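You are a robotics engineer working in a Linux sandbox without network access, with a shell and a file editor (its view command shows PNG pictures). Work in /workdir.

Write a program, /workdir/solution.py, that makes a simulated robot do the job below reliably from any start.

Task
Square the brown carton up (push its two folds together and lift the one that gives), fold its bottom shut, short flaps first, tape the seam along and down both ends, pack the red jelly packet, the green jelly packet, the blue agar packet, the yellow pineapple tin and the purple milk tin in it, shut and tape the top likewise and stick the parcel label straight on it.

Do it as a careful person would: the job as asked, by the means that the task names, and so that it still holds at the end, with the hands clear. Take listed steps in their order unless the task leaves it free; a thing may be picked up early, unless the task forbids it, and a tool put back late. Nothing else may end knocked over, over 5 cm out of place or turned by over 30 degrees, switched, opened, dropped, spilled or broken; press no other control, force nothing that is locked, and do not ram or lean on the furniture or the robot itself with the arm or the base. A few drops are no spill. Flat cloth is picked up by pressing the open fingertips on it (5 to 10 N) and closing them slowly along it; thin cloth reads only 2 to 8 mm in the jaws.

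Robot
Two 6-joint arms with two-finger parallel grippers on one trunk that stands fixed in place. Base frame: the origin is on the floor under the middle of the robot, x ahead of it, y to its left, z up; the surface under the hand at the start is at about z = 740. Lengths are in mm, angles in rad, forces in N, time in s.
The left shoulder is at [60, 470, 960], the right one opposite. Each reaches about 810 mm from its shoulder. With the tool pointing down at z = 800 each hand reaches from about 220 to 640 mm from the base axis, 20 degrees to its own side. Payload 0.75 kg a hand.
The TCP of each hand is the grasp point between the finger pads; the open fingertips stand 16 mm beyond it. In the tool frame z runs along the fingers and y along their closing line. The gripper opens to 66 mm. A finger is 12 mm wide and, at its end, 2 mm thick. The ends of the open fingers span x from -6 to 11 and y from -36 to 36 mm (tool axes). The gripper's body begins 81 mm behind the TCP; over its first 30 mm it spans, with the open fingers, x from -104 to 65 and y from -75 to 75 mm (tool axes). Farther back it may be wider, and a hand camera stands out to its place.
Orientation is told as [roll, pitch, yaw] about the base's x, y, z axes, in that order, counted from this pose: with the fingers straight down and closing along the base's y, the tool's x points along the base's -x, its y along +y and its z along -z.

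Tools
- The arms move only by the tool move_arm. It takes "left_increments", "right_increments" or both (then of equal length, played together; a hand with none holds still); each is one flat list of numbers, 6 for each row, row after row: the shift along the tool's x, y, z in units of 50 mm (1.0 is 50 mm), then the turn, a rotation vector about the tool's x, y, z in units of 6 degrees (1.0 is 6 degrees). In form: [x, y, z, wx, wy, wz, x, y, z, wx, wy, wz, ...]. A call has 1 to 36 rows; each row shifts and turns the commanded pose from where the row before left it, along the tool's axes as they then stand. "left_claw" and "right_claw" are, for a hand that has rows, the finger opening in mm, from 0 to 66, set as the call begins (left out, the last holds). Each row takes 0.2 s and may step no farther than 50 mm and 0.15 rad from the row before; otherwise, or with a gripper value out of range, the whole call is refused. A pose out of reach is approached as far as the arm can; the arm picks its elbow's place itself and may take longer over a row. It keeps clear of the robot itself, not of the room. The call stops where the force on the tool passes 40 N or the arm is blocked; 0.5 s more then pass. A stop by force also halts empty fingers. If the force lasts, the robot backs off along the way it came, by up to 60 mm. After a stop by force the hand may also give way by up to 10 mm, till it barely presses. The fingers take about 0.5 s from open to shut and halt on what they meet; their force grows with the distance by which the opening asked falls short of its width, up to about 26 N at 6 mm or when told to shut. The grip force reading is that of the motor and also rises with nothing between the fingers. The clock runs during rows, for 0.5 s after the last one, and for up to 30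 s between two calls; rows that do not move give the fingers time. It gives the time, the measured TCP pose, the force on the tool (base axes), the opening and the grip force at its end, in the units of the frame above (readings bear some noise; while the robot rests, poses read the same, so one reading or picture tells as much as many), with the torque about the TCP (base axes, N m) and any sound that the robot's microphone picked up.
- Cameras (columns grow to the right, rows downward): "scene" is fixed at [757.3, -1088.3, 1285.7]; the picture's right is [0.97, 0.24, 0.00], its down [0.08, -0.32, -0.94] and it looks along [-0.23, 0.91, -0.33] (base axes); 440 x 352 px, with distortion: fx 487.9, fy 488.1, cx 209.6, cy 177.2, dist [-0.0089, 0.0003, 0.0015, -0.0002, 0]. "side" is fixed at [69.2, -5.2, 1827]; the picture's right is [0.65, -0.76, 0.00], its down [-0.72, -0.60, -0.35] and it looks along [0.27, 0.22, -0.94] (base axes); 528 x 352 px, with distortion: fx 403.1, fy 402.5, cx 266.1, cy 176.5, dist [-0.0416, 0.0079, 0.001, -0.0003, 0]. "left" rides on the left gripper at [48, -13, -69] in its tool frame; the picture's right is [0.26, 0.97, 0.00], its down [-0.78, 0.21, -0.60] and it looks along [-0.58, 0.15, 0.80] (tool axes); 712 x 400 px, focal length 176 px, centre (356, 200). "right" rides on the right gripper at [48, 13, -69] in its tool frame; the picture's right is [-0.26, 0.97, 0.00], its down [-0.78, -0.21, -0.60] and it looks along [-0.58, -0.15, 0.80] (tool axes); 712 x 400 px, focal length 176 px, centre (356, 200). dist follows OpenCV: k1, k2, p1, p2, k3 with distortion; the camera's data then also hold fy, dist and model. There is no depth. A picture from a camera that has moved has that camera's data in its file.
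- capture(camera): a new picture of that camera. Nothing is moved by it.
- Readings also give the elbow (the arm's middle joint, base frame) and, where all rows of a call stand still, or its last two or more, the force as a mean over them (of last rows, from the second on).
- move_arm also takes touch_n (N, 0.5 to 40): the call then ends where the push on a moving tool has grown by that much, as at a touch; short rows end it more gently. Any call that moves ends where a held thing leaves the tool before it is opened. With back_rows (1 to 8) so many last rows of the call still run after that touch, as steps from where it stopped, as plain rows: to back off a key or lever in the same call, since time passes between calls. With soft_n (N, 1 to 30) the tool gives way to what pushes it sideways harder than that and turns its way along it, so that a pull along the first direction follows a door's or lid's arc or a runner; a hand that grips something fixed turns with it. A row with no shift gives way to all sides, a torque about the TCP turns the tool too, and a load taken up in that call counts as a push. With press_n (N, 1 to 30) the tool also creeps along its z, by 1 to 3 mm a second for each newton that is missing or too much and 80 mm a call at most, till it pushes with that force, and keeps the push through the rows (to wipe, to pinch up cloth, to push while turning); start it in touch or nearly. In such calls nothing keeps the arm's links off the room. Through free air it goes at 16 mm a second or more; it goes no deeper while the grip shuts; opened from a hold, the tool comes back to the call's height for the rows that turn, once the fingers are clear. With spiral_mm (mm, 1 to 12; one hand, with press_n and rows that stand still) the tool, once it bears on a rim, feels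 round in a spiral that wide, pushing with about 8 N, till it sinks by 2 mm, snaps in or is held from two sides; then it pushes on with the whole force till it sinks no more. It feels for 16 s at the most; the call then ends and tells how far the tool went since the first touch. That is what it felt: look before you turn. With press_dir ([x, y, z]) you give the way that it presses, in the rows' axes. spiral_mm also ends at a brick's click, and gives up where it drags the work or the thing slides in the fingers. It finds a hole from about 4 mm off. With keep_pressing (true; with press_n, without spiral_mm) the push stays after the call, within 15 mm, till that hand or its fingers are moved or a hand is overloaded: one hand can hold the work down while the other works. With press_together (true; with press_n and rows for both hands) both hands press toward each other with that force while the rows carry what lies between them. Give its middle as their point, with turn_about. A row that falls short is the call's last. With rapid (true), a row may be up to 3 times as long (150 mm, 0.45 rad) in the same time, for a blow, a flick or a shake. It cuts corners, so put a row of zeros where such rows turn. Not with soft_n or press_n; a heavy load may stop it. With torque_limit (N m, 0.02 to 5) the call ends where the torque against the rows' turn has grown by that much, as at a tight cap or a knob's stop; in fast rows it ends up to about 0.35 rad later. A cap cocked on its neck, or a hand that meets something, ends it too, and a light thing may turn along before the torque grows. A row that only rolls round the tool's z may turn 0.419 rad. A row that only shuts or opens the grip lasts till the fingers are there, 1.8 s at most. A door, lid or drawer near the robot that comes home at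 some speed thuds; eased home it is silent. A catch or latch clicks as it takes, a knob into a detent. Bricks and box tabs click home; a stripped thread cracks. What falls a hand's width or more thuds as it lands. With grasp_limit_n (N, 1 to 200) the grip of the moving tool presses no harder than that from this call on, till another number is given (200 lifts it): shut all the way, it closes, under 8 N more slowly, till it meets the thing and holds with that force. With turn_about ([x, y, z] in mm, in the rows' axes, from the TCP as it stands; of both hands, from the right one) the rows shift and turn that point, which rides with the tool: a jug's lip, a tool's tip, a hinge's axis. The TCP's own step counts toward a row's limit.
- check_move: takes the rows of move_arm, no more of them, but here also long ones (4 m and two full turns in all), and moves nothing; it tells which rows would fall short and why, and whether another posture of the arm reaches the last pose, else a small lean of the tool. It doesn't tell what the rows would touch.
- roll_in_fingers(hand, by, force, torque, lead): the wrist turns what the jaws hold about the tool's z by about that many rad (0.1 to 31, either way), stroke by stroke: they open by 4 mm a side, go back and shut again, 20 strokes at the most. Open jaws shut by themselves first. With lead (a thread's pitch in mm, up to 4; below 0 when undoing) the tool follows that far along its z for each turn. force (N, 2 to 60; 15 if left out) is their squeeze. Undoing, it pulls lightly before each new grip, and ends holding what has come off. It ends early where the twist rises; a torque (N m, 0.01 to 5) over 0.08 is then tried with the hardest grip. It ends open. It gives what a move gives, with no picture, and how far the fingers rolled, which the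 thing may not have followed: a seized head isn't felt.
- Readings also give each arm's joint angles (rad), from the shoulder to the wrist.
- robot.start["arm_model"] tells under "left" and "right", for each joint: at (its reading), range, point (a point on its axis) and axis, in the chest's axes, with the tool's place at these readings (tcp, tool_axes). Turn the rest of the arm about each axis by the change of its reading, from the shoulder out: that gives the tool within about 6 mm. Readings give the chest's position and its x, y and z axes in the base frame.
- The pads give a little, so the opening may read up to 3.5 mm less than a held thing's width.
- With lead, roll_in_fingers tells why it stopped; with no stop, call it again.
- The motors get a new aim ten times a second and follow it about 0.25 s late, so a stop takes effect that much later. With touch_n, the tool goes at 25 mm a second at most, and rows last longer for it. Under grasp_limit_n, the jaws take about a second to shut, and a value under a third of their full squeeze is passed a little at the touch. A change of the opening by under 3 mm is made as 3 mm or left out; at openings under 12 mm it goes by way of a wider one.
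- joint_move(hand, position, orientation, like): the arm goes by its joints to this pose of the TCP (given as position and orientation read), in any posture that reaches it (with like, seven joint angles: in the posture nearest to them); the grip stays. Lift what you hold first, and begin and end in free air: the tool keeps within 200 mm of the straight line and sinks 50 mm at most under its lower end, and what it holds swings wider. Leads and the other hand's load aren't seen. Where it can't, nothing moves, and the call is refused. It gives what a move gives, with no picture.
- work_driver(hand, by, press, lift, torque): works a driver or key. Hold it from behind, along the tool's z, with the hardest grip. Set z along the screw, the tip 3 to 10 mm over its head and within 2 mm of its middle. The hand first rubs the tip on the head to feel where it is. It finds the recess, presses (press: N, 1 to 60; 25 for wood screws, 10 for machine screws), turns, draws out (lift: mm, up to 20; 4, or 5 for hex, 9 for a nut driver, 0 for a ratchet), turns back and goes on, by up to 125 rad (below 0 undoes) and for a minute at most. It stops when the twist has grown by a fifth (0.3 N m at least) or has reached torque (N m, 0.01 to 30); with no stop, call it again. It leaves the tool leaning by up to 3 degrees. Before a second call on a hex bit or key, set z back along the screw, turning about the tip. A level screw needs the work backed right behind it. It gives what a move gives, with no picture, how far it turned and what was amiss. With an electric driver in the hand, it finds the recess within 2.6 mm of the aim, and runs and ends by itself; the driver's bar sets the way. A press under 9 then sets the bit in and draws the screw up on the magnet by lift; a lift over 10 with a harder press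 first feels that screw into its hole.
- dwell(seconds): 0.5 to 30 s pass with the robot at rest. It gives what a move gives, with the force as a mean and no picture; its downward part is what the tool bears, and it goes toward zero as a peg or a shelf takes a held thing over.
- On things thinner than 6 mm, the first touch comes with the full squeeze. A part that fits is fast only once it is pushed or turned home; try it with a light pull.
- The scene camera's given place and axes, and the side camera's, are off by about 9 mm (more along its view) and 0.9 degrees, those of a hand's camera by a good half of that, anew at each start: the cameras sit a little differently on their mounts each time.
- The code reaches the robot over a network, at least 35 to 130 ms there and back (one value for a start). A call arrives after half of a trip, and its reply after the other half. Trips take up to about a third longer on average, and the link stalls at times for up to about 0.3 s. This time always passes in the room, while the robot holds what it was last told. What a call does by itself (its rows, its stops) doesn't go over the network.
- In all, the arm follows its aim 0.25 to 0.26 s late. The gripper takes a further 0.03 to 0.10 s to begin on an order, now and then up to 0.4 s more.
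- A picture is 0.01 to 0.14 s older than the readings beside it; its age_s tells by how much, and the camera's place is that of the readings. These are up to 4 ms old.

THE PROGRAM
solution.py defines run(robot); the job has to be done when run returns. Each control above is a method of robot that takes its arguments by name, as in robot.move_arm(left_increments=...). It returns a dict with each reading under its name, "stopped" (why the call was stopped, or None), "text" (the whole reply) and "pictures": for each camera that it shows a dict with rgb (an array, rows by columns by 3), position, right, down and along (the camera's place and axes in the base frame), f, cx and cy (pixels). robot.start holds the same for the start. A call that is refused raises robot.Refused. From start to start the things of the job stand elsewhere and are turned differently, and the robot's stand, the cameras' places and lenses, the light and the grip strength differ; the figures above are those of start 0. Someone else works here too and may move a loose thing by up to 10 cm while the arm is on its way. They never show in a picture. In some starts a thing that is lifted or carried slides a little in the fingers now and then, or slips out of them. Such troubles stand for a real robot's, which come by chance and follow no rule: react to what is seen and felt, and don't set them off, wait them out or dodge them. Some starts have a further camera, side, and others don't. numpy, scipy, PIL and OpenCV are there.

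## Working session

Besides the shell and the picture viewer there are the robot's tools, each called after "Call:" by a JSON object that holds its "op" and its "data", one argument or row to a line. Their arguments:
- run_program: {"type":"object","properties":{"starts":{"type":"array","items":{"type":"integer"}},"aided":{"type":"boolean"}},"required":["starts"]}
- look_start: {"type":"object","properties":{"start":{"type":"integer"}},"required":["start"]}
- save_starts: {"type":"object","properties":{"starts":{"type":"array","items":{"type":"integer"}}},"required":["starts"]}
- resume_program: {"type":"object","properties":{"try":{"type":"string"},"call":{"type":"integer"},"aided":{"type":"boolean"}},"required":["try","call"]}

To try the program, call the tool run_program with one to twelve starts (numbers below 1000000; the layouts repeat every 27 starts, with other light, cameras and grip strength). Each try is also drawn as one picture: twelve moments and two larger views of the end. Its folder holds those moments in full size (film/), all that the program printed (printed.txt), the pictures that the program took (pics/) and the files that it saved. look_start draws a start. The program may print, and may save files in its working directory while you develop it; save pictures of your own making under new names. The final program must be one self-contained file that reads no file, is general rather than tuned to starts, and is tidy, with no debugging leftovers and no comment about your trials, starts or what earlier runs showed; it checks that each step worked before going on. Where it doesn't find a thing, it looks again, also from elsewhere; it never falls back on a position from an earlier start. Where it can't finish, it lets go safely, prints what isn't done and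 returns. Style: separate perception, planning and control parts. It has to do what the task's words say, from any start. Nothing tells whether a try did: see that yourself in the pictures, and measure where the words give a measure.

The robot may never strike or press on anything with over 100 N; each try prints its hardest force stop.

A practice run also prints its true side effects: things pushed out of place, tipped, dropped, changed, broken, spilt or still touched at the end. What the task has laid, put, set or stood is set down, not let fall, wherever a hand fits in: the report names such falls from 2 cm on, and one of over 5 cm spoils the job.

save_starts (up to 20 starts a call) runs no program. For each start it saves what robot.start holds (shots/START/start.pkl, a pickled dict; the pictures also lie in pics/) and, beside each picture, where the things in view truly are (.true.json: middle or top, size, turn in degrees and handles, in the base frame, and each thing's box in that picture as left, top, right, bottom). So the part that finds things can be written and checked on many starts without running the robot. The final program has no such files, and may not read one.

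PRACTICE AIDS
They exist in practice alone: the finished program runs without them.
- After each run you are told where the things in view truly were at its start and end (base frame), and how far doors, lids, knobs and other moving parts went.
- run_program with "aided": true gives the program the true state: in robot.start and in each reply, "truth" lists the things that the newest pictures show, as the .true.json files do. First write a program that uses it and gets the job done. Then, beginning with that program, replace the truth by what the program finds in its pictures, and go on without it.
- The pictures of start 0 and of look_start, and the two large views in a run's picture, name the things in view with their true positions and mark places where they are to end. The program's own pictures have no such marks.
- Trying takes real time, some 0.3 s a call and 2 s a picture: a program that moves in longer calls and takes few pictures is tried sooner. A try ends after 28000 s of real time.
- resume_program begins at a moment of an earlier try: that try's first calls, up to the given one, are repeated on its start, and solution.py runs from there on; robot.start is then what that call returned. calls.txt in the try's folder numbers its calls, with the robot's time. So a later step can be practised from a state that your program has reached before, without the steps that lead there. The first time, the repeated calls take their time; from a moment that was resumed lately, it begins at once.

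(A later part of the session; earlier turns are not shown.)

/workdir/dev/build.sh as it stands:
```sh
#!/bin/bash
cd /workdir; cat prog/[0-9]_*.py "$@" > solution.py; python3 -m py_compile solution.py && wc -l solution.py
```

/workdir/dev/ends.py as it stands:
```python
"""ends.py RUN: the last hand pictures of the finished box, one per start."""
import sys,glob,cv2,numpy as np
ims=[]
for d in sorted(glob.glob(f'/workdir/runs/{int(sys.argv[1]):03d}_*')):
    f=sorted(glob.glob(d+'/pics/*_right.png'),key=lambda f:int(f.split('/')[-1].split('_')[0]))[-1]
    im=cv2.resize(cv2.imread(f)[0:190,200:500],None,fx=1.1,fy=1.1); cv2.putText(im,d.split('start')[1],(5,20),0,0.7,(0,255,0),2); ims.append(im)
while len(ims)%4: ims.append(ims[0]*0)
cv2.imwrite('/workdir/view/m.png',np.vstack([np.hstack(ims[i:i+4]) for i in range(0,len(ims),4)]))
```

Call:
{"op": "resume_program", "data": {
  "try": "174_start1063",
  "call": 233,
  "aided": true
}}

```text
start 1063: the program ran to its end; ended at 666 s after 68 calls; force stops 0; side effects: none; picture: runs/179_start1063/film.png
truly, at the start (base frame, mm): red jelly packet middle [349.0, 211.0, 755.0], turned -87.0 degrees; brown carton inside top [479.0, -31.0, 818.0], turned -87.0 degrees; green jelly packet middle [462.0, 190.0, 755.0], turned -93.0 degrees; blue agar packet middle [470.0, 316.0, 752.0], turned -99.0 degrees; yellow pineapple tin middle [366.0, 337.0, 758.0], turned -106.0 degrees; purple milk tin middle [429.0, -482.0, 757.0], turned -90.0 degrees; parcel label middle [574.0, 285.0, 815.0], turned -112.0 degrees; brown carton back bottom flap middle [442.0, -183.0, 751.0], turned to 0.0 degrees (shut 90.0, open 0.0); brown carton front bottom flap middle [435.0, -33.0, 742.0], turned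 to 0.0 degrees (shut 90.0, open 0.0); brown carton left bottom flap middle [437.0, -3.0, 748.0], turned to 0.0 degrees (shut 90.0, open 0.0); brown carton right bottom flap middle [448.0, -213.0, 744.0], turned to -0.0 degrees (shut 90.0, open 0.0); brown carton back wall middle [526.0, -179.0, 751.0], turned to 178.0 degrees (shut 90.0, open 0.0); brown carton left wall middle [517.0, 1.0, 748.0], turned to 2.0 degrees (shut 90.0, open 0.0); brown carton right wall middle [528.0, -209.0, 744.0], turned to 2.0 degrees (shut 90.0, open 0.0); brown carton back top flap middle [610.0, -175.0, 751.0], turned to 0.0 degrees (shut 90.0, open 0.0); brown carton front top flap middle [602.0, -25.0, 742.0], turned to 0.0 degrees (shut 90.0, open 0.0)
truly, at the end (base frame, mm): brown carton middle [453.0, 43.0, 787.0], turned -51.0 degrees; red jelly packet middle [474.0, -25.0, 765.0], turned -51.0 degrees; brown carton inside top [394.0, -5.0, 748.0], turned -51.0 degrees; green jelly packet middle [405.0, -76.0, 766.0], turned -53.0 degrees; blue agar packet middle [470.0, 316.0, 752.0], turned -99.0 degrees; yellow pineapple tin middle [366.0, 337.0, 758.0], turned -106.0 degrees; purple milk tin middle [430.0, -482.0, 757.0], turned -92.0 degrees; parcel label middle [574.0, 285.0, 815.0], turned -112.0 degrees; brown carton left top flap middle [313.0, 93.0, 859.0], turned to -38.7 degrees (shut 90.0, open 0.0); brown carton front top flap middle [471.0, 58.0, 863.0], turned to -37.3 degrees (shut 90.0, open 0.0); brown carton left wall middle [328.0, 75.0, 787.0], turned to 87.4 degrees (shut 90.0, open 0.0); brown carton back top flap middle [319.0, -74.0, 862.0], turned to -40.6 degrees (shut 90.0, open 0.0); brown carton left bottom flap middle [354.0, 47.0, 749.0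], turned to 95.7 degrees (shut 90.0, open 0.0); brown carton back wall middle [338.0, -59.0, 787.0], turned to 92.6 degrees (shut 90.0, open 0.0); brown carton right top flap middle [479.0, -109.0, 859.0], turned to -38.5 degrees (shut 90.0, open 0.0); brown carton front bottom flap middle [424.0, 19.0, 742.0], turned to 90.4 degrees (shut 90.0, open 0.0)
truly, parts that move: brown carton back bottom flap turns from 90 (shut) to 0 (open) degrees: 0 at the start, 0 to 90.5 on the way, 90.2 at the end; brown carton front bottom flap turns from 90 (shut) to 0 (open) degrees: 0 at the start, 0 to 90.6 on the way, 90.4 at the end; brown carton left bottom flap turns from 90 (shut) to 0 (open) degrees: 0 at the start, -1.8 to 172 on the way, 95.7 at the end; brown carton right bottom flap turns from 90 (shut) to 0 (open) degrees: -0 at the start, -2.6 to 172 on the way, 94.2 at the end; brown carton back wall turns from 90 (shut) to 0 (open) degrees: 178 at the start, 45 to 178 on the way, 92.6 at the end; brown carton left wall turns from 90 (shut) to 0 (open) degrees: 2 at the start, 2 to 135 on the way, 87.4 at the end; brown carton right wall turns from 90 (shut) to 0 (open) degrees: 2 at the start, 2 to 135 on the way, 87.4 at the end; brown carton back top flap turns from 90 (shut) to 0 (open) degrees: 0 at the start, -79.5 to 2.5 on the way, -40.6 at the end
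```

```bash
cd /workdir && cat runs/178_start1063/log.txt runs/179_start1063/log.txt | cut -c1-220
```

```text
#1 p l [417 -38 836] e[1 0 7] F[1 -1 3] g52/8  
     brown carton[457.0, 67.0, 787.0] y-48.0 t90 brown carton i[400.0, 16.0, 748.0] y-48.0 tNone green jelly pa[413.0, -55.0, 812.0] y-82.0 t56 [-39, -40, -32]
#3 p l [415 -42 786] e[-1 -4 7] F[-6 6 3] g50/10  
     brown carton[457.0, 67.0, 787.0] y-48.0 t90 brown carton i[400.0, 16.0, 748.0] y-48.0 tNone green jelly pa[417.0, -58.0, 772.0] y-50.0 t18 [-39, -40]
#5 p l [416 -42 787] e[-1 -4 7] F[0 0 2] g58/0  
     brown carton[457.0, 67.0, 787.0] y-48.0 t90 brown carton i[400.0, 16.0, 748.0] y-48.0 tNone green jelly pa[414.0, -60.0, 762.0] y-50.0 t0 [-39, -40]
#7 p l [417 -40 942] e[1 -2 12] F[1 -1 -4] g59/0  
     brown carton[457.0, 67.0, 787.0] y-48.0 t90 brown carton i[400.0, 16.0, 748.0] y-48.0 tNone green jelly pa[414.0, -60.0, 762.0] y-50.0 t0 [-40, -39, -32, -38]
#3 p l [489 170 842] e[2 2 -2] F[2 0 2] g66/0  
   fit green [495 135 -90] m0.93 n75 s0.5
#5 p l [511 172 817] e[0 1 -2] F[1 0 3] g60/0  
#6 p l [495 146 773] e[1 1 -1] F[2 0 4] g60/0  
#7 p l [494 146 771] e[0 1 -2] F[0 1 5] g55/9  
#8 p l [532 198 944] e[0 2 -1] F[2 0 -6] g55/9  
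     brown carton i[398.0, -60.0, 748.0] y-33.0 tNone green jelly pa[526.0, 181.0, 928.0] y-88.0 t0
#10 p r [379 -215 1079] e[1 1 -1] F[-2 -1 1] g66/0  
     brown carton i[398.0, -60.0, 748.0] y-33.0 tNone green jelly pa[527.0, 181.0, 930.0] y-88.0 t0
   fit card None
   fit card [403 -56 -32  93 -15 -38 -35 -39] m0.88 n165 s0.7
   LETGO Mishap('the box has moved')
#13 p l [516 171 823] e[0 -2 0] F[2 0 3] g55/9  
     brown carton i[398.0, -60.0, 748.0] y-33.0 tNone green jelly pa[510.0, 154.0, 806.0] y-89.0 t0
#15 p l [517 169 785] e[0 -4 12] F[-18 8 17] g55/9  
     brown carton i[398.0, -60.0, 748.0] y-33.0 tNone green jelly pa[510.0, 152.0, 769.0] y-88.0 t1
#17 p l [517 168 785] e[1 -5 11] F[-14 7 18] g61/0  
#18 p l [516 173 929] e[0 0 -1] F[2 -1 -5] g61/0  
#19 p l [517 173 933] e[0 0 3] F[-2 0 -4] g66/0 | r [378 -215 1078] e[1 1 -2] F[-2 0 0] g66/0  
#20 p r [375 -248 1116] e[1 0 -1] F[1 1 -4] g66/0  
#22 p l [523 184 958] e[-1 0 -2] F[-13 6 -2] g66/0  
#24 p l [364 59 1008] e[-2 -2 1] F[-5 6 -1] g66/0  
   fit card [404 -57 -32  92 -38 -38 -37 -38] m0.84 n124 s0.8
   CHECK shows_in_box False
#26 p l [363 19 886] e[-1 1 0] F[1 -1 3] g4/0 | r [438 -132 886] e[0 2 0] F[2 0 3] g3/0  
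#28 p l [388 83 885] e[1 0 0] F[0 -1 -5] g4/0 | r [418 -84 885] e[0 -1 -1] F[0 0 -5] g3/0  
#29 p l [367 115 1008] e[0 -2 1] F[6 -7 1] g66/0 | r [367 -117 1007] e[0 -1 0] F[8 7 2] g66/0  
   fit card [397  -3 -50  92 -39 -37 -38 -37] m0.87 n250 s0.4
#32 p l [289 295 1059] e[0 0 1] F[5 -5 1] g66/0 | r [290 -295 1056] e[0 1 -3] F[5 4 2] g66/0  
#35 p l [379 227 1044] e[-1 0 0] F[-5 5 -2] g66/0 | r [382 -229 1043] e[2 -2 -1] F[-5 -4 -2] g66/0  
#38 p l [466 161 1031] e[0 0 -1] F[-6 6 -4] g66/0 | r [468 -164 1031] e[1 -3 -1] F[-6 -4 -2] g66/0  
#41 p l [567 395 1033] e[1 2 1] F[-8 2 -2] g66/0 | r [567 -396 1033] e[2 -2 1] F[-8 -1 -2] g66/0  
#44 p l [459 412 1043] e[1 3 -1] F[8 -1 2] g66/0 | r [458 -411 1042] e[0 -1 -2] F[10 1 2] g66/0  
#47 p l [344 429 1058] e[-2 2 -1] F[8 -2 3] g66/0 | r [344 -426 1056] e[-2 1 -2] F[8 2 2] g66/0  
   fit green [510 158 -87] m0.49 n338 s0.4
   fit green [510 157 -87] m0.38 n219 s0.4
   fit green [520 157  93] m0.34 n208 s0.5
   fit green None
#50 p l [509 197 843] e[1 0 -1] F[2 -1 3] g66/0  
   fit green [511 156 -87] m0.88 n92 s0.5
#52 p l [501 182 818] e[-1 0 -1] F[2 -1 3] g60/0  
#53 p l [511 158 771] e[0 2 0] F[-7 4 3] g60/0  
#54 p l [511 156 770] e[0 0 -1] F[-6 4 4] g52/10  
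#55 p l [503 182 983] e[0 2 -2] F[1 0 -6] g52/9  
     brown carton i[394.0, -5.0, 748.0] y-51.0 tNone green jelly pa[503.0, 177.0, 967.0] y-88.0 t1
#57 p r [372 -236 1078] e[-1 1 -2] F[1 -1 4] g66/0  
     brown carton i[394.0, -5.0, 748.0] y-51.0 tNone green jelly pa[504.0, 177.0, 969.0] y-88.0 t0
   fit card [398  -2 -50  92 -41 -38 -37 -39] m0.90 n172 s0.9
#60 p l [415 -68 836] e[-1 0 -2] F[0 -1 3] g52/8  
     brown carton i[394.0, -5.0, 748.0] y-51.0 tNone green jelly pa[405.0, -75.0, 820.0] y-51.0 t29
#62 p l [415 -70 792] e[-1 -2 4] F[-1 2 5] g52/9  
     brown carton i[394.0, -5.0, 748.0] y-51.0 tNone green jelly pa[405.0, -76.0, 776.0] y-51.0 t28
#64 p l [413 -68 785] e[-3 0 -3] F[-4 5 3] g58/1  
#65 p l [417 -67 931] e[1 1 1] F[0 -2 -4] g58/0  
#66 p l [360 114 1004] e[1 -1 -3] F[6 -6 2] g66/0  
   fit card [398  -4 -50  92 -40 -38 -39 -42] m0.85 n116 s0.6
     brown carton[453.0, 43.0, 787.0] y-51.0 t90 brown carton i[394.0, -5.0, 748.0] y-51.0 tNone green jelly pa[405.0, -76.0, 766.0] y-53.0 t4 [-39, -37, -41, -38]
```

```bash
cd /workdir && dev/build.sh && wc -l solution.py prog/*.py && awk 'length>120' prog/*.py | head && python3 -m pyflakes solution.py 2>&1 | head; ls runs | tail -12
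```

```text
2634 solution.py
  2634 solution.py
   179 prog/0_base.py
   786 prog/1_see.py
   768 prog/2_plan.py
   167 prog/3_control.py
   734 prog/4_job.py
  5268 total
python3.13: No module named pyflakes
174_start1067
174_start1068
174_start1069
174_start1070
174_start1071
174_start1072
174_start1073
175_start1063
176_start1063
177_start1063
178_start1063
179_start1063
```

```bash
cd /workdir && python3 dev/ends.py 174; cat x/probe3.py; cat dev/go.sh
```

```text
def develop(robot, stages):
    R = Spy(robot); job = Job(R); R.tag = 'p'; arms = job.arms
    job.calibration.__dict__.update(pickle.load(open('/workdir/x/cal.pkl', 'rb'))); arms.reset()
    def pk():
        R.capture(camera='right'); T = R.seen
        log('    ', *[f"{n[:14]}{t.get('centre') or t.get('top')} y{t['yaw']} t{t.get('tilt')}" for n, t in T.items() if 'green' in n or n in ('brown carton inside', 'brown carton')], [round(T[n]['now']) for n in T if 'top flap' in n])
    good = GOODS[1]; spot = Spot(488, 129, -88); box = Box(Spot(402, 19, -48), SITTING)
    job.goods = {good: spot, GOODS[2]: Spot(470, 316, -99), GOODS[3]: Spot(366, 337, 0), GOODS[4]: Spot(430, -482, 0)}
    job.label, job.gun, job.box, job.flaps = Spot(574, 285, -22), Spot(485, -620, 0), box, SPLAYED
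    job.gun_place, job.flipped = job.gun, True
    if robot.start['time'] < 590:
        for h in HANDS: arms.jump(h, for_hand(h, REST))
        mv = Arms.move
        def m(s, *a, **k):
            mv(s, *a, **k)
            if s.arm['left'].load.weight: R.capture(camera='scene'); T = R.seen; log('    ', *[f"{n[:14]}{t.get('centre') or t.get('top')} y{t['yaw']} t{t.get('tilt')}" for n, t in T.items() if 'green' in n or n == 'brown carton inside'])
        Arms.move = m
        job.pack(good); pk(); return
    way = picking(good, spot, obstacles({g: s for g, s in job.goods.items() if g != good}, job.label, job.gun, box))
    middle = way.R.T @ (spot.at(height=15) - way.p) * (1, 0, 1)
    w = packing(box, good, middle)
    w = raised(w, -10)
    arms.move({'left': bringing('left', good, arms.goal('left'), w)}, step=30, spin=7); pk()
    arms.move({'left': w}, step=10); pk()
    arms.stay(['left'], 3, claw=59); pk()
    arms.move({'left': [drawn_back(w, 30), highest('left', w, 190)]}, step=20); pk()
#!/bin/bash
# go.sh "last stage or list" "peek stages" [experiment file]: resumes by itself from the matching saved state
cd /workdir
cat > /tmp/go.py <<Q
PEEK = set('$2'.split()); WATCH = '$WATCH'.split()
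ALL = 'survey park_gun square stand_up fold_bottom tape1 turn_box fill fold_top tape2 return_gun stick_label'.split()
STAGES = '$1'.split()
if len(STAGES) == 1 and STAGES[0] in ALL: STAGES = ALL[:ALL.index(STAGES[0]) + 1]
def variant():
    n = int(open('/tmp/variant').read()); open('/tmp/variant', 'w').write(str(n + 1)); log('variant', n); return n
$([ -n "$3" ] && cat $3)
def run(robot): develop(robot, STAGES)
Q
echo ${V:-0} > /tmp/variant
dev/build.sh dev/harness.py /tmp/go.py
```

View /workdir/view/m.png

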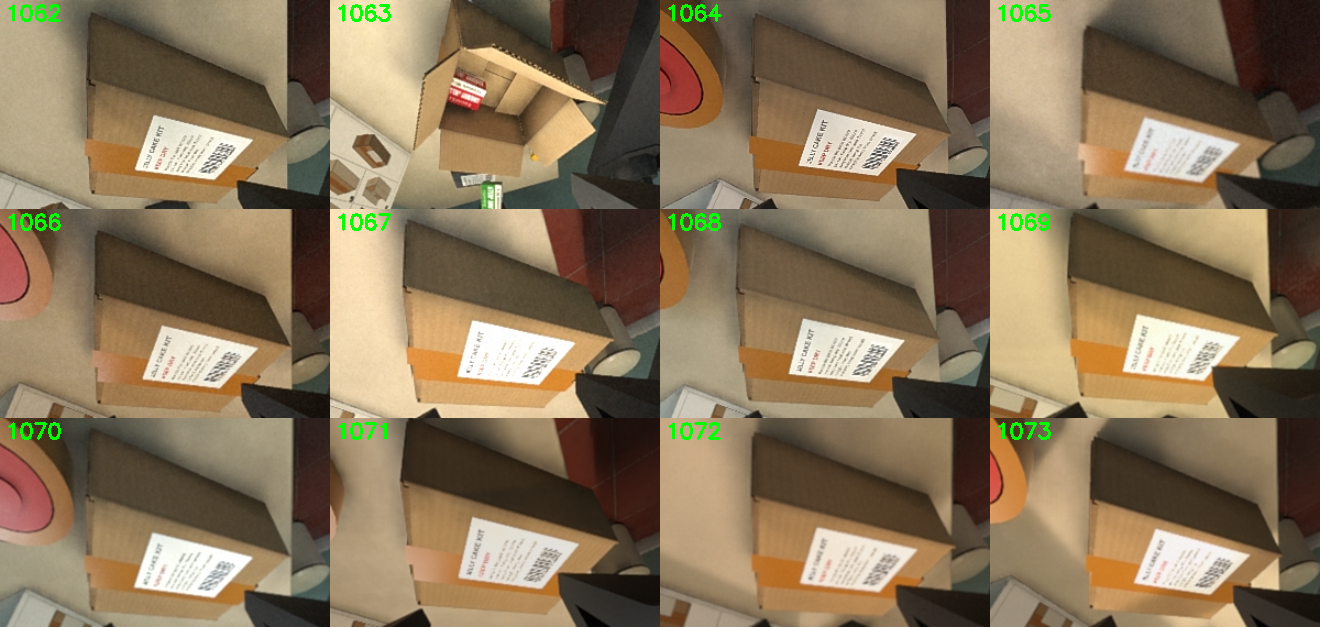

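```bash
cd /workdir && cat prog/0_base.py prog/3_control.py
```

```text
"""Square up, fold, tape, pack and label a carton with two arms.

Lengths are in mm, forces in N, joint angles in rad and all other angles in degrees.
The file has five parts: geometry, perception, planning, control and the job.
"""
from contextlib import suppress
from dataclasses import astuple, dataclass, field, replace
from functools import partial
from itertools import product
from typing import Callable

import cv2
import numpy as np
from scipy.ndimage import map_coordinates
from scipy.spatial.transform import Rotation

# ======================================================================================
# Geometry
# ======================================================================================

DEG = np.pi / 180
X, Y, Z = np.eye(3)
ZERO = np.zeros(3)
HANDS = ('left', 'right')
SIDES = (('left', 1), ('right', -1))
TABLE, TABLE_EDGE = 740.0, 270.0
DOWN = np.diag([-1.0, 1.0, -1.0])


class Trouble(Exception):
    """A step can't be carried out, or didn't work."""


class Mishap(Trouble):
    """An attempt went wrong in a way that another one may put right."""


class Unreachable(Mishap):
    """A planned move lies beyond an arm's reach."""


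def vec(*values):
    return np.array(values, float)


def unit(v):
    return v / np.linalg.norm(v)


def turn(rotvec):
    return cv2.Rodrigues(np.asarray(rotvec, float))[0]


def about(axis, degrees):
    return turn(axis * degrees * DEG)


def rotvec(R):
    return Rotation.from_matrix(R).as_rotvec()


def sin(degrees):
    return np.sin(degrees * DEG)


def cos(degrees):
    return np.cos(degrees * DEG)


def heading(v):
    return np.arctan2(v[1], v[0]) / DEG


def wrap(degrees, middle=0.0, period=360.0):
    """The equivalent angle that lies nearest to middle."""
    return middle + (degrees - middle + period / 2) % period - period / 2


def aim(azimuth, tilt, roll=0.0):
    """Tool axes: fingers tilted from straight down toward an azimuth, then rolled."""
    return about(Z, azimuth) @ about(Y, -tilt) @ DOWN @ about(Z, roll)


@dataclass(frozen=True)
class Spot:
    """Where a thing stands on the table: u runs along it, v across it."""
    x: float
    y: float
    yaw: float

    @property
    def U(self):
        return vec(cos(self.yaw), sin(self.yaw), 0)

    @property
    def V(self):
        return vec(-sin(self.yaw), cos(self.yaw), 0)

    def at(self, u=0.0, v=0.0, height=0.0):
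        return vec(self.x, self.y, TABLE + height) + u * self.U + v * self.V

    def local(self, point):
        return about(Z, -self.yaw) @ (point - self.at())

    def shifted(self, u=0.0, v=0.0, yaw=0.0):
        return Spot(*self.at(u, v)[:2], self.yaw + yaw)

    def toward(self, other, share):
        return Spot(self.x + (other.x - self.x) * share, self.y + (other.y - self.y) * share,
                    self.yaw + (other.yaw - self.yaw) * share)

    def distance(self, other):
        return np.hypot(self.x - other.x, self.y - other.y)

    def is_near(self, other, distance, angle):
        return self.distance(other) < distance and abs(self.yaw - other.yaw) < angle


SHOULDER = {'left': vec(60, 470, 960), 'right': vec(60, -470, 960)}
JOINT_LOW = vec(-3.054, -1.815, 0.42, -3.054, -1.832, -3.054)
JOINT_HIGH = vec(3.054, 1.2217, 3.106, 3.054, 2.199, 3.054)
MIRROR = vec(-1, 1, 1, -1, 1, -1)
UPPER_ARM, FOREARM, HAND_LENGTH, ELBOW_OFFSET = 305.9, 300.0, 199.8, 0.196
FLANGE = np.array([[0, 0, 1.0], [0, 1, 0], [-1, 0, 0]])
TIP, OPEN = 16.0, 66


@dataclass
class Posture:
    """An arm at given joint angles."""
    p: np.ndarray
    R: np.ndarray
    axes: np.ndarray
    pivots: np.ndarray

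    def jacobian(self, point):
        """How a point on the tool shifts, and the tool turns, with each joint."""
        return np.vstack([np.cross(self.axes, point - self.pivots).T, self.axes.T])


def forward(hand, q):
    base = turn(Z * q[0])
    lean = q[1] + ELBOW_OFFSET
    shoulder = SHOULDER[hand]
    elbow = shoulder + base @ vec(np.sin(lean), 0, np.cos(lean)) * UPPER_ARM
    forearm = base @ turn(Y * (q[1] + q[2] - np.pi / 2))
    wrist = elbow + FOREARM * forearm[:, 0]
    rolled = forearm @ turn(X * q[3])
    R = rolled @ turn(Y * q[4]) @ turn(X * q[5]) @ FLANGE
    axes = np.array([Z, base[:, 1], base[:, 1], forearm[:, 0], rolled[:, 1], R[:, 2]])
    pivots = np.array([shoulder, shoulder, elbow, wrist, wrist, wrist])
    return Posture(wrist + HAND_LENGTH * R[:, 2], R, axes, pivots)


def inverse(hand, p, R, wrist_up=False):
    """Joint angles for a tool pose, or None where it is out of reach."""
    d = p - HAND_LENGTH * R[:, 2] - SHOULDER[hand]
    c = (d @ d - UPPER_ARM ** 2 - FOREARM ** 2) / (2 * UPPER_ARM * FOREARM)
    if abs(c) > 1:
        return None
    bend = np.arccos(c)
    q0 = np.arctan2(d[1], d[0])
    q1 = (np.arctan2(np.hypot(d[0], d[1]), d[2]) - ELBOW_OFFSET
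          - np.arctan2(FOREARM * np.sin(bend), UPPER_ARM + FOREARM * c))
    q2 = bend + ELBOW_OFFSET
    M = (turn(Z * q0) @ turn(Y * (q1 + q2 - np.pi / 2))).T @ R @ FLANGE.T
    s = -1 if wrist_up else 1
    q = vec(q0, q1, q2, np.arctan2(s * M[1, 0], -s * M[2, 0]),
            s * np.arccos(np.clip(M[0, 0], -1, 1)), np.arctan2(s * M[0, 1], s * M[0, 2]))
    return q if np.all(q > JOINT_LOW + 0.02) and np.all(q < JOINT_HIGH - 0.02) else None


def for_hand(hand, q):
    """The left arm's joint angles are the right one's, mirrored."""
    return q * MIRROR if hand == 'left' else q


def read_joints(reply, hand):
    return for_hand(hand, np.delete(np.array(reply[hand + '_joint angles'], float), 2))

# ======================================================================================
# Control
# ======================================================================================

JOINT_STIFFNESS = vec(75, 270, 200, 75, 150, 11) * 1000
MAX_ROWS = 36


class Stopped(Mishap):
    """The robot refused a move or ended it early."""


@dataclass
class Load:
    """What a hand carries, and the point at which it pushes (tool axes)."""
    weight: float = 0.0
    middle: np.ndarray = field(default_factory=ZERO.copy)
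    contact: np.ndarray = field(default_factory=ZERO.copy)


class Arm:
    """Turns true joint angles and wanted pushes into commands for one soft arm."""

    def __init__(self, hand, calibration):
        self.hand = hand
        self.calibration = calibration
        self.load = Load()
        self.command = self.goal = self.drag = None

    def true_joints(self, reply):
        return read_joints(reply, self.hand) + self.calibration.joints(self.hand)

    def reset(self, reply):
        """After a stop the arm is told to stay where it is."""
        self.goal, self.drag = Row(self.true_joints(reply), ZERO), np.zeros(6)
        self.command = self.command_for(self.goal)

    def lead(self, posture, q):
        """How far the command has to lie ahead to make up for sag and friction."""
        upper, fore = np.sin(q[1] + ELBOW_OFFSET), np.sin(q[1] + q[2])
        along = posture.axes @ np.cross(Z, posture.R[:, 2])
        across = posture.axes @ np.cross(Z, posture.R[:, 0])
        sag = vec(0, -17.3 * upper - 8.9 * fore - 3.4 * along[1], -6.9 * fore - 4.9 * along[2],
                  -6.8 * along[3] + 3.4 * across[3], -4.2 * along[4] + 2 * across[4], 0)
        friction = vec(2, 6.5 + 13 * abs(upper), 7 + 2 * along[2], 3.5, 3.5, 3.5)
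        return (sag + friction * self.drag) / 1000

    def command_for(self, row):
        posture = forward(self.hand, row.q)
        lift = self.load.weight * Z
        torque = (np.cross(posture.R @ self.load.contact, row.push)
                  + np.cross(posture.R @ self.load.middle, lift))
        give = posture.jacobian(posture.p).T @ np.r_[row.push + lift, torque] / JOINT_STIFFNESS
        q = row.q - self.calibration.joints(self.hand) + self.lead(posture, row.q) + give
        aimed = forward(self.hand, q)
        return aimed.p, aimed.R

    def advance(self, row):
        """The shift and turn, in the robot's units, that lead on to this row."""
        self.drag = np.clip(self.drag + (row.q - self.goal.q) / 0.004, -1, 1)
        (p0, R0), (p1, R1) = self.command, self.command_for(row)
        shift, spin = R0.T @ (p1 - p0), rotvec(R0.T @ R1)
        shift *= min(1, 49.5 / max(np.linalg.norm(shift), 1e-9))
        spin *= min(1, 0.148 / max(np.linalg.norm(spin), 1e-9))
        self.command, self.goal = (p0 + R0 @ shift, R0 @ turn(spin)), row
        return [*(shift / 50), *(spin / (6 * DEG))]


class Arms:
    """Both arms: plays planned ways and tells how they went."""

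    def __init__(self, robot, calibration):
        self.robot = robot
        self.reply = robot.start
        self.arm = {hand: Arm(hand, calibration) for hand in HANDS}
        self.reset()

    def reset(self):
        for arm in self.arm.values():
            arm.reset(self.reply)

    def call(self, control, **arguments):
        try:
            self.reply = control(**arguments)
            reason = self.reply['stopped'] or next((key for key in self.reply if 'out of reach' in key), None)
        except self.robot.Refused as refusal:
            reason = f'refused: {refusal}'
        if reason:
            self.reset()
            raise Stopped(reason)

    def pose(self, hand):
        return forward(hand, self.arm[hand].true_joints(self.reply))

    def goal(self, hand):
        row = self.arm[hand].goal
        posture = forward(hand, row.q)
        return Way(posture.p, posture.R, row.push, wrist_up=row.q[4] < 0)

    def lag(self, hand):
        """From where the hand should be to where it is."""
        return self.pose(hand).p - self.goal(hand).p

    def gap(self, hand):
        return self.reply[hand + '_finger_gap']

    def grip(self, hand):
        return self.reply[hand + '_finger_force']

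    def carry(self, hand, load=None):
        self.arm[hand].load = load or Load()

    def jump(self, hand, q):
        """A move by the joints, after which the commanded pose is known."""
        arm = self.arm[hand]
        arm.goal, arm.drag = Row(q, ZERO), np.zeros(6)
        p, R = arm.command = arm.command_for(arm.goal)
        like = np.insert(for_hand(hand, q), 2, 0.0)
        angles = Rotation.from_matrix(R @ DOWN).as_euler('xyz')
        self.call(self.robot.joint_move, hand=hand, position=p.tolist(), orientation=angles.tolist(),
                  like=like.tolist())

    def move(self, ways, step=25.0, spin=6.0, hold=0, claw=None, grip=None, touch=None):
        """Play ways ({hand: way or list}) together.

        claw is one opening or {hand: opening}; grip limits the squeeze; a push of touch stops the move.
        """
        rows = plan_rows({hand: self.arm[hand].goal for hand in ways}, ways, step, spin)
        options = {name: force for name, force in (('grasp_limit_n', grip), ('touch_n', touch)) if force}
        if claw is not None:
            openings = claw if isinstance(claw, dict) else dict.fromkeys(ways, claw)
            options.update({hand + '_claw': float(gap) for hand, gap in openings.items()})
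        rows += rows[-1:] * hold
        for first in range(0, len(rows), MAX_ROWS):
            for hand in ways:
                options[hand + '_increments'] = [float(x) for row in rows[first:first + MAX_ROWS]
                                                 for x in self.arm[hand].advance(row[hand])]
            self.call(self.robot.move_arm, **options)

    def travel(self, ways, height, claw=None):
        """Go to poses by way of a height over the table; a wrist that has to flip does so up there."""
        for hand, way in ways.items():
            if way.wrist_up != self.goal(hand).wrist_up:
                self.move({hand: highest(hand, self.goal(hand), height)})
                above = highest(hand, way, height)
                self.jump(hand, solve(hand, above.p, above.R, above.wrist_up))
        self.move({hand: over_the_top(hand, self.goal(hand), way, height) for hand, way in ways.items()},
                  step=40, spin=8, hold=1, claw=claw)

    def rest(self, *hands):
        self.travel({hand: at_joints(hand, REST) for hand in hands}, 290)

    def stay(self, hands, rows, claw=None, grip=None):
        self.move({hand: self.goal(hand) for hand in hands}, hold=rows - 1, claw=claw, grip=grip)

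    def shift(self, hand, by, **options):
        goal = self.goal(hand)
        self.move({hand: replace(goal, p=goal.p + by, push=ZERO)}, **options)

    def wait(self, seconds):
        self.call(self.robot.dwell, seconds=seconds)

    def view(self, hand):
        picture = self.robot.capture(camera=hand)['pictures'][hand]
        return View(hand, read_joints(self.reply, hand), self.gap(hand), picture, self.arm[hand].calibration)
```

```bash
cd /workdir && sed -n 1,400p prog/4_job.py
```

```text
# ======================================================================================
# The job
# ======================================================================================

GENTLE, LIGHT, FIRM = 10, 12, 200
BUMP = 20
TRIES = 3
FLAT = 8
UPRIGHT, SPLAYED, AJAR, SHUT = (0,) * 4, (-45,) * 4, (55, 85, 55, 85), (90,) * 4
HALF_FOLDED = [(near, short, far, short) for short in (75, -45) for near, far in product((55, 0, -45), repeat=2)]


class Job:
    """The steps, each of which looks before it acts and checks what it did."""

    def __init__(self, robot):
        self.calibration = Calibration()
        self.arms = Arms(robot, self.calibration)
        self.carton = self.box = self.label = self.gun = self.gun_home = self.gun_place = self.hold = None
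        self.shear, self.flaps, self.flipped, self.gun_astray = 2.0, UPRIGHT, False, False
        self.goods, self.views, self.set_down = {}, [], None

    def steps(self):
        return (('find the things', self.survey), ('lay the tape gun ready', self.park_gun),
                ('square the carton up', self.square), ('stand it up', self.stand_up),
                ('fold its bottom shut', self.fold_bottom), ('tape the bottom', self.tape),
                ('turn the box over', self.turn_box), ('pack the goods', self.fill),
                ('fold the top shut', self.fold_top), ('tape the top', self.tape),
                ('put the tape gun back', self.return_gun), ('stick the label on', self.stick_label))

    # ---- Trying and letting go ---------------------------------------------------------

    def repeat(self, failure, act, done, tries=TRIES):
        """Call act(number) till done() tells that it has worked, and give what that told."""
        for number in range(tries):
            try:
                act(number)
            except Mishap:
                self.let_go()
            result = done()
            if result:
                return result
        raise Trouble(failure)

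    def let_go(self):
        """Set down what a hand still holds, open both and lift them clear."""
        arms = self.arms
        for _ in range(TRIES):
            with suppress(Mishap):
                if self.set_down:
                    self.set_down()
                break
        self.set_down = None
        for hand in HANDS:
            arms.carry(hand)
        with suppress(Mishap):
            arms.stay(HANDS, 4, claw=OPEN)
        for hand in sorted(HANDS, key=lambda h: -arms.pose(h).p[2]):
            with suppress(Mishap):
                arms.move({hand: getting_clear(hand, arms.goal(hand), 260)}, step=15)
            with suppress(Mishap):
                arms.jump(hand, for_hand(hand, REST))

    # ---- Looking -----------------------------------------------------------------------

    def look(self, ways, height=0):
        self.arms.travel(ways, height, claw=OPEN)
        self.views = [self.arms.view(hand) for hand in ways]
        return self.views

    def sweep(self, postures, height=0, hands=HANDS):
        """Pictures from the hands in a series of postures."""
        return [view for n, q in enumerate(postures)
                for view in self.look({hand: at_joints(hand, q) for hand in hands}, 0 if n else height)]

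    def search(self, find, glances, height, tries=len(GLANCES)):
        """Look from one place after another till find(views) gives something."""
        for number in range(tries):
            with suppress(Mishap):
                found = find(self.look(glances(number), height))
                if found:
                    return found
        return None

    def follow_up(self, find, glances, spot, height):
        """Look at a thing from close by till it is seen where it was expected; None if it is lost."""
        for _ in range(TRIES):
            expected, spot = spot, self.search(lambda views: find(views, spot), lambda n: glances(spot, n), height)
            if not spot or spot.distance(expected) < 20:
                return spot
        return None

    def survey(self):
        def act(number):
            postures = [q + vec(-0.12 * number, 0, 0, 0, 0, 0) for q in SURVEY]
            for hand in HANDS:
                self.arms.jump(hand, for_hand(hand, postures[0]))
            views = self.sweep(postures)
            self.carton = calibrate(views, self.calibration)
            self.gun = likeliest(views, sought_gun(False))
            self.label = likeliest(views, sought_label())
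            self.goods = {good: likeliest(views, sought_good(good), self.gun if good.kind == 'red' else None)
                          for good in GOODS}
            self.arms.rest(*HANDS)

        def likeliest(views, sought, avoid=None):
            return next(iter(sought.guess(views, avoid=avoid)), None)

        def done():
            return all((self.carton, self.gun, self.label, *self.goods.values()))
        self.repeat('not all of them are to be seen', act, done)

    # ---- The tape gun on the table -----------------------------------------------------

    def see_gun(self):
        def find(views, spot):
            found = find_gun(views, spot, self.flipped)
            if found:
                self.flipped = found[1]
            return found and found[0]

        def glances(spot, number):
            handle = spot.at(95 if self.flipped else -75, 0, GUN_AXIS)
            return {'right': glance(handle, aim(spot.yaw, 0), (0, 0, 90), number)}
        found = not self.gun_astray and self.follow_up(find, glances, self.gun, 200)
        if found:
            self.gun = found
        else:
            self.seek_gun()

    def seek_gun(self):
        """Look for the gun from high up; one that stands on its roll is tipped onto its side."""
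        self.gun_astray = True
        for swing in (0, 0.15, -0.2) * 2:
            with suppress(Mishap):
                postures = [q + vec(swing, 0, 0, 0, 0, 0) for q in LOOKOUTS]
                lie, pose = find_fallen_gun(self.sweep(postures, 290, ['right']))
                if lie and lie.flat:
                    self.gun, self.flipped = Spot(*pose[1][:2], wrap(heading(pose[0][:, 1]) - 90)), lie.flipped
                    return
                if lie:
                    self.tip_gun_over(gun_tipping(*pose, self.gun_place or self.gun))
        raise Trouble('the tape gun cannot be found lying flat')

    def tip_gun_over(self, ways):
        arms = self.arms
        arms.travel({'right': ways[0]}, 290, claw=56)
        arms.move({'right': ways[1]}, step=5, touch=BUMP)
        arms.stay(['right'], 7, claw=0, grip=FIRM)
        arms.move({'right': ways[2:-1]}, step=10)
        arms.stay(['right'], 4, claw=56)
        arms.move({'right': ways[-1]}, step=12)

    def check_gun(self):
        if not 15 < self.arms.gap('right') < 27:
            raise Mishap('the fingers do not hold the tape gun')

    def gun_lies(self, flipped, spot, distance):
        return self.flipped == flipped and self.gun.is_near(spot, distance, 18)

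    def grasp_gun(self, ways):
        """Take the handle lightly, so that the gun can swing in the fingers."""
        self.arms.travel({'right': ways[0]}, 290 if self.gun_astray else 0, claw=GUN_OPENING)
        self.arms.move({'right': ways[1:]}, step=10)
        self.gun_astray = True
        self.arms.stay(['right'], 9, claw=0, grip=LIGHT)
        self.check_gun()
        self.arms.carry('right', Load(GUN_WEIGHT / 3))

    def lower_gun(self, laying, spot, flipped, rescue=False):
        """Feel for the table with the roller, let the gun swing down and let go of it.

        laying(slid) gives the ways for a gun that has slid so far through the fingers.
        """
        arms, touch, slid = self.arms, raised(laying(0)[0], 7 if flipped else 0), 0
        self.check_gun()
        if rescue:
            arms.move({'left': getting_clear('left', arms.goal('left'), 290)}, step=15)
            arms.move({'right': over_the_top('right', arms.goal('right'), highest('right', touch, 345), 390)}, step=20)
        else:
            arms.move({'right': raised(touch, 50)}, step=20)
        try:
            arms.move({'right': touch}, step=5, touch=BUMP)
        except Stopped:
            self.check_gun()
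            slid = np.clip((arms.pose('right').p[2] - touch.p[2]) / sin(65), 0, 85)
        arms.carry('right', Load(GUN_WEIGHT / 3))
        arms.move({'right': laying(slid)[1:]}, step=15, claw=0, grip=LIGHT)
        self.check_gun()
        self.gun, self.flipped, self.set_down, self.gun_astray = spot, flipped, None, False
        arms.carry('right')
        arms.stay(['right'], 4, claw=55)
        arms.shift('right', Z * 60)

    def turn_gun_over(self, flipped, target):
        """Turn the gun end over end till it lies at target, flipped or not; between turns it lies at its place."""
        def act(number):
            over = not self.flipped
            spot = target if over == flipped else self.gun_place
            approach, raising, leaving = gun_picking(for_the_wrist(self.gun), self.flipped)
            lay_down = partial(self.lower_gun, partial(gun_laying, spot, over), spot, over)
            self.grasp_gun(approach)
            arms.move({'right': raising}, step=15)
            arms.stay(['right'], 3, claw=0, grip=FIRM)
            arms.carry('right', Load(GUN_WEIGHT))
            self.set_down = partial(lay_down, rescue=True)
            arms.move({'right': leaving}, step=20)
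            lay_down()

        def done():
            self.see_gun()
            return self.gun_lies(flipped, target, 28)
        arms = self.arms
        self.repeat('the tape gun cannot be turned over', act, done, 2 * TRIES)

    def ready_gun(self):
        self.see_gun()
        if not self.gun_lies(True, self.gun_place, 60):
            self.turn_gun_over(True, self.gun_place)

    def park_gun(self):
        self.see_gun()
        self.gun_home, self.gun_place = self.gun, gun_park(self.goods.values())
        self.turn_gun_over(True, self.gun_place)
        self.arms.rest('right')

    def return_gun(self):
        self.arms.rest('left')
        self.see_gun()
        self.turn_gun_over(False, gun_return(self.gun_home))
        self.arms.rest('right')

    # ---- Setting the carton up ---------------------------------------------------------

    def see_lying(self):
        middle = self.carton.shifted(u=WIDTH / 2 * cos(self.shear))
        top = 40 + 0.8 * WIDTH * sin(self.shear)
        found = self.search(lambda views: find_lying(views, self.carton, self.shear),
                            lambda n: box_glance(middle, top, n), 260)
        if not found:
            raise Trouble('the carton is not to be found')
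        self.carton, self.shear = found.spot, found.values[3]

    def bring_carton(self):
        """Drag the flat carton to where both arms reach its folds."""
        def act(number):
            arms.travel(pressing_flat(self.carton, 40), 160, claw=40)
            arms.move(pressing_flat(self.carton, 10, -4 * Z), step=8, hold=1)
            arms.move(dragging(self.carton, place), step=10, spin=3)
            self.carton = place
            arms.move({hand: [replace(way, push=-2 * Z), raised(way, 40)]
                       for hand, way in pressing_flat(place, 10).items()}, step=12)

        def done():
            self.see_lying()
            return self.carton.is_near(place, 20, 8)
        arms, place = self.arms, squaring_place(self.goods.values())
        if not done():
            self.repeat('the carton cannot be brought within reach', act, done, TRIES + 1)

    def corner(self, hand):
        posture = self.arms.pose(hand)
        return posture.p + posture.R @ CORNER

    def span(self):
        return np.linalg.norm(self.corner('left') - self.corner('right'))

    def take_folds(self, poke):
        """Fingertips jam when they slide on the table, so the left hand hovers as it closes up."""
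        arms, upright = self.arms, (3, poke[1])
        for apart in (12, 19):
            beside = flat_folds(self.carton, upright, 0, apart=apart, down=1)
            arms.travel({hand: raised(way, 30) for hand, way in beside.items()}, 160, claw=56)
            arms.move(beside, step=8, hold=1)
            if all(arms.pose(hand).p[2] < beside[hand].p[2] + 6 for hand in HANDS):
                break
        hover = arms.pose('left').p[2] - beside['left'].p[2] + 2.5
        stop = self.carton.local(self.corner('right'))[0]
        spot = self.carton.shifted(u=stop - LENGTH / 2 - WIDTH)
        pushing = flat_folds(spot, upright, 5)['left']
        arms.move({'left': [raised(beside['left'], hover + 1), replace(pushing, p=pushing.p + Z * hover)]},
                  step=5, hold=2)
        fold = spot.shifted(u=spot.local(self.corner('left'))[0] + LENGTH / 2)
        landed = flat_folds(fold, poke, 0, apart=2, down=1)['left']
        arms.move({'left': [raised(landed, hover + 2), landed]}, step=5, spin=4, hold=1)
        self.carton = spot.toward(fold, 0.5)
        arms.move(flat_folds(self.carton, poke, 8, down=1), hold=2)

    def break_open(self, poke):
        """Push the flat carton's folds together and lift the right one till it gives."""
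        self.take_folds(poke)
        arms, spot = self.arms, self.carton
        near = self.carton = replace(spot, x=385)
        arms.move(both([flat_folds(spot.toward(near, k), poke, 8, k) for k in (0.1, 0.4, 0.7, 1)]), step=10, hold=1)
        flat = self.span()
        for squeeze in range(11, 30, 2):
            arms.move(flat_folds(near, poke, squeeze, 1), hold=1)
            if self.span() < flat - 8:
                self.shear = 45
                return
        arms.move(both([flat_folds(near, poke, 7, k) for k in (1, 0.6, 0.3, 0)]), step=10)
        arms.move(flat_folds(near, poke, 0, apart=14), step=8)
        raise Mishap('the fold does not give')

    def take_open_folds(self):
        beside = open_folds(self.carton, self.shear, 0, 0, 12)
        self.arms.travel({hand: raised(way, 30) for hand, way in beside.items()}, 200, claw=56)
        self.arms.move(beside, step=8)

    def square(self):
        def act(number):
            if self.shear < FLAT:
                self.bring_carton()
            for hand in HANDS:
                arms.carry(hand, Load(contact=CORNER))
            if self.shear < FLAT:
                self.break_open(POKES[number % len(POKES)])
            else:
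                self.take_open_folds()
            arms.move(pushing_open(self.carton, self.shear), step=7)
            arms.move(overbending(self.carton, place, self.shear), step=8, hold=3)
            arms.move(letting_out(place), step=8)
            self.carton, self.shear = place, 80
            for hand in HANDS:
                arms.carry(hand)

        def done():
            self.see_lying()
            return self.shear > 55
        arms, place = self.arms, tube_place(self.goods.values(), self.label)
        self.repeat('the carton does not open', act, done, 2 * TRIES)

    def pinch_flaps(self):
        self.arms.stay(HANDS, 7, claw=0, grip=LIGHT)
        if min(map(self.arms.gap, HANDS)) < BOARD / 3:
            raise Mishap('the fingers missed a flap')

    def stand_up(self):
        def act(number):
            if number:
                self.see_lying()
                if self.shear < 55:
                    self.square()
            tube = self.carton.shifted(u=WIDTH / 2 * cos(self.shear))
            ways = to_lying_flaps(tube)
            arms.travel(ways[0], 260, claw=40)
            arms.move(both(ways[1:-1]))
            arms.move(ways[-1], step=10)
            self.pinch_flaps()
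            arms.move(tumbling(tube, STOOD_UP), step=15)
            arms.move(pinch(STOOD_UP, STANDING - 2, tilt=-25), step=5)
            arms.stay(HANDS, 4, claw=20)
            self.box = Box(STOOD_UP, STANDING)
            self.carry_box()
        arms, self.box = self.arms, Box(STOOD_UP, STANDING)
        self.repeat('the carton does not stand', act, lambda: self.sees_box(UPRIGHT))

    # ---- The opened box ----------------------------------------------------------------

    def sees_box(self, *looks, kind='card', hands=HANDS, afar=False):
        """Look for the box, its upper flaps at about one of these sets of angles; update its place and theirs."""
        box = self.box
        top = box.top + FLAP * max(0, cos(np.abs(looks[0]).min()))

        def glances(number):
            ways = box_glance(box.spot, top, number, afar)
            return {hand: ways[hand] for hand in hands}
        found = self.search(lambda views: find_box(views, box.spot, box.middle, looks, kind), glances, top + 45)
        if found:
            self.box, self.flaps = replace(box, spot=found.spot), tuple(found.values[4:])
        return bool(found)

    def see_box(self, *looks, **options):
        if not self.sees_box(*looks, **options):
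            raise Trouble('the box is not to be found')

    def carry_box(self):
        """The fingers stand open astride the upright short flaps: take the box to the work place."""
        arms, start, middle = self.arms, self.box.spot, self.box.middle
        arms.move(pinch(start, middle))
        self.pinch_flaps()
        arms.move(carrying(start, WORK, middle), step=10)
        self.box = Box(WORK, middle)
        arms.move(pinch(WORK, middle - 2), step=5)
        arms.stay(HANDS, 4, claw=30)
        arms.move(pinch(WORK, middle, beyond=45))

    def centre_box(self, flaps, distance=18, angle=6, kind='card'):
        """Bring the box back to the work place if it has strayed from it."""
        def act(number):
            box = self.box
            if flaps == UPRIGHT:
                arms.travel(pinch(box.spot, box.middle, beyond=50), box.top + 120, claw=44)
                self.carry_box()
            elif flaps == SPLAYED:
                arms.travel(in_corners(box.spot, 130, 32), CARRYING, claw=4)
                arms.move(sliding(box.spot, WORK), step=7)
            else:
```

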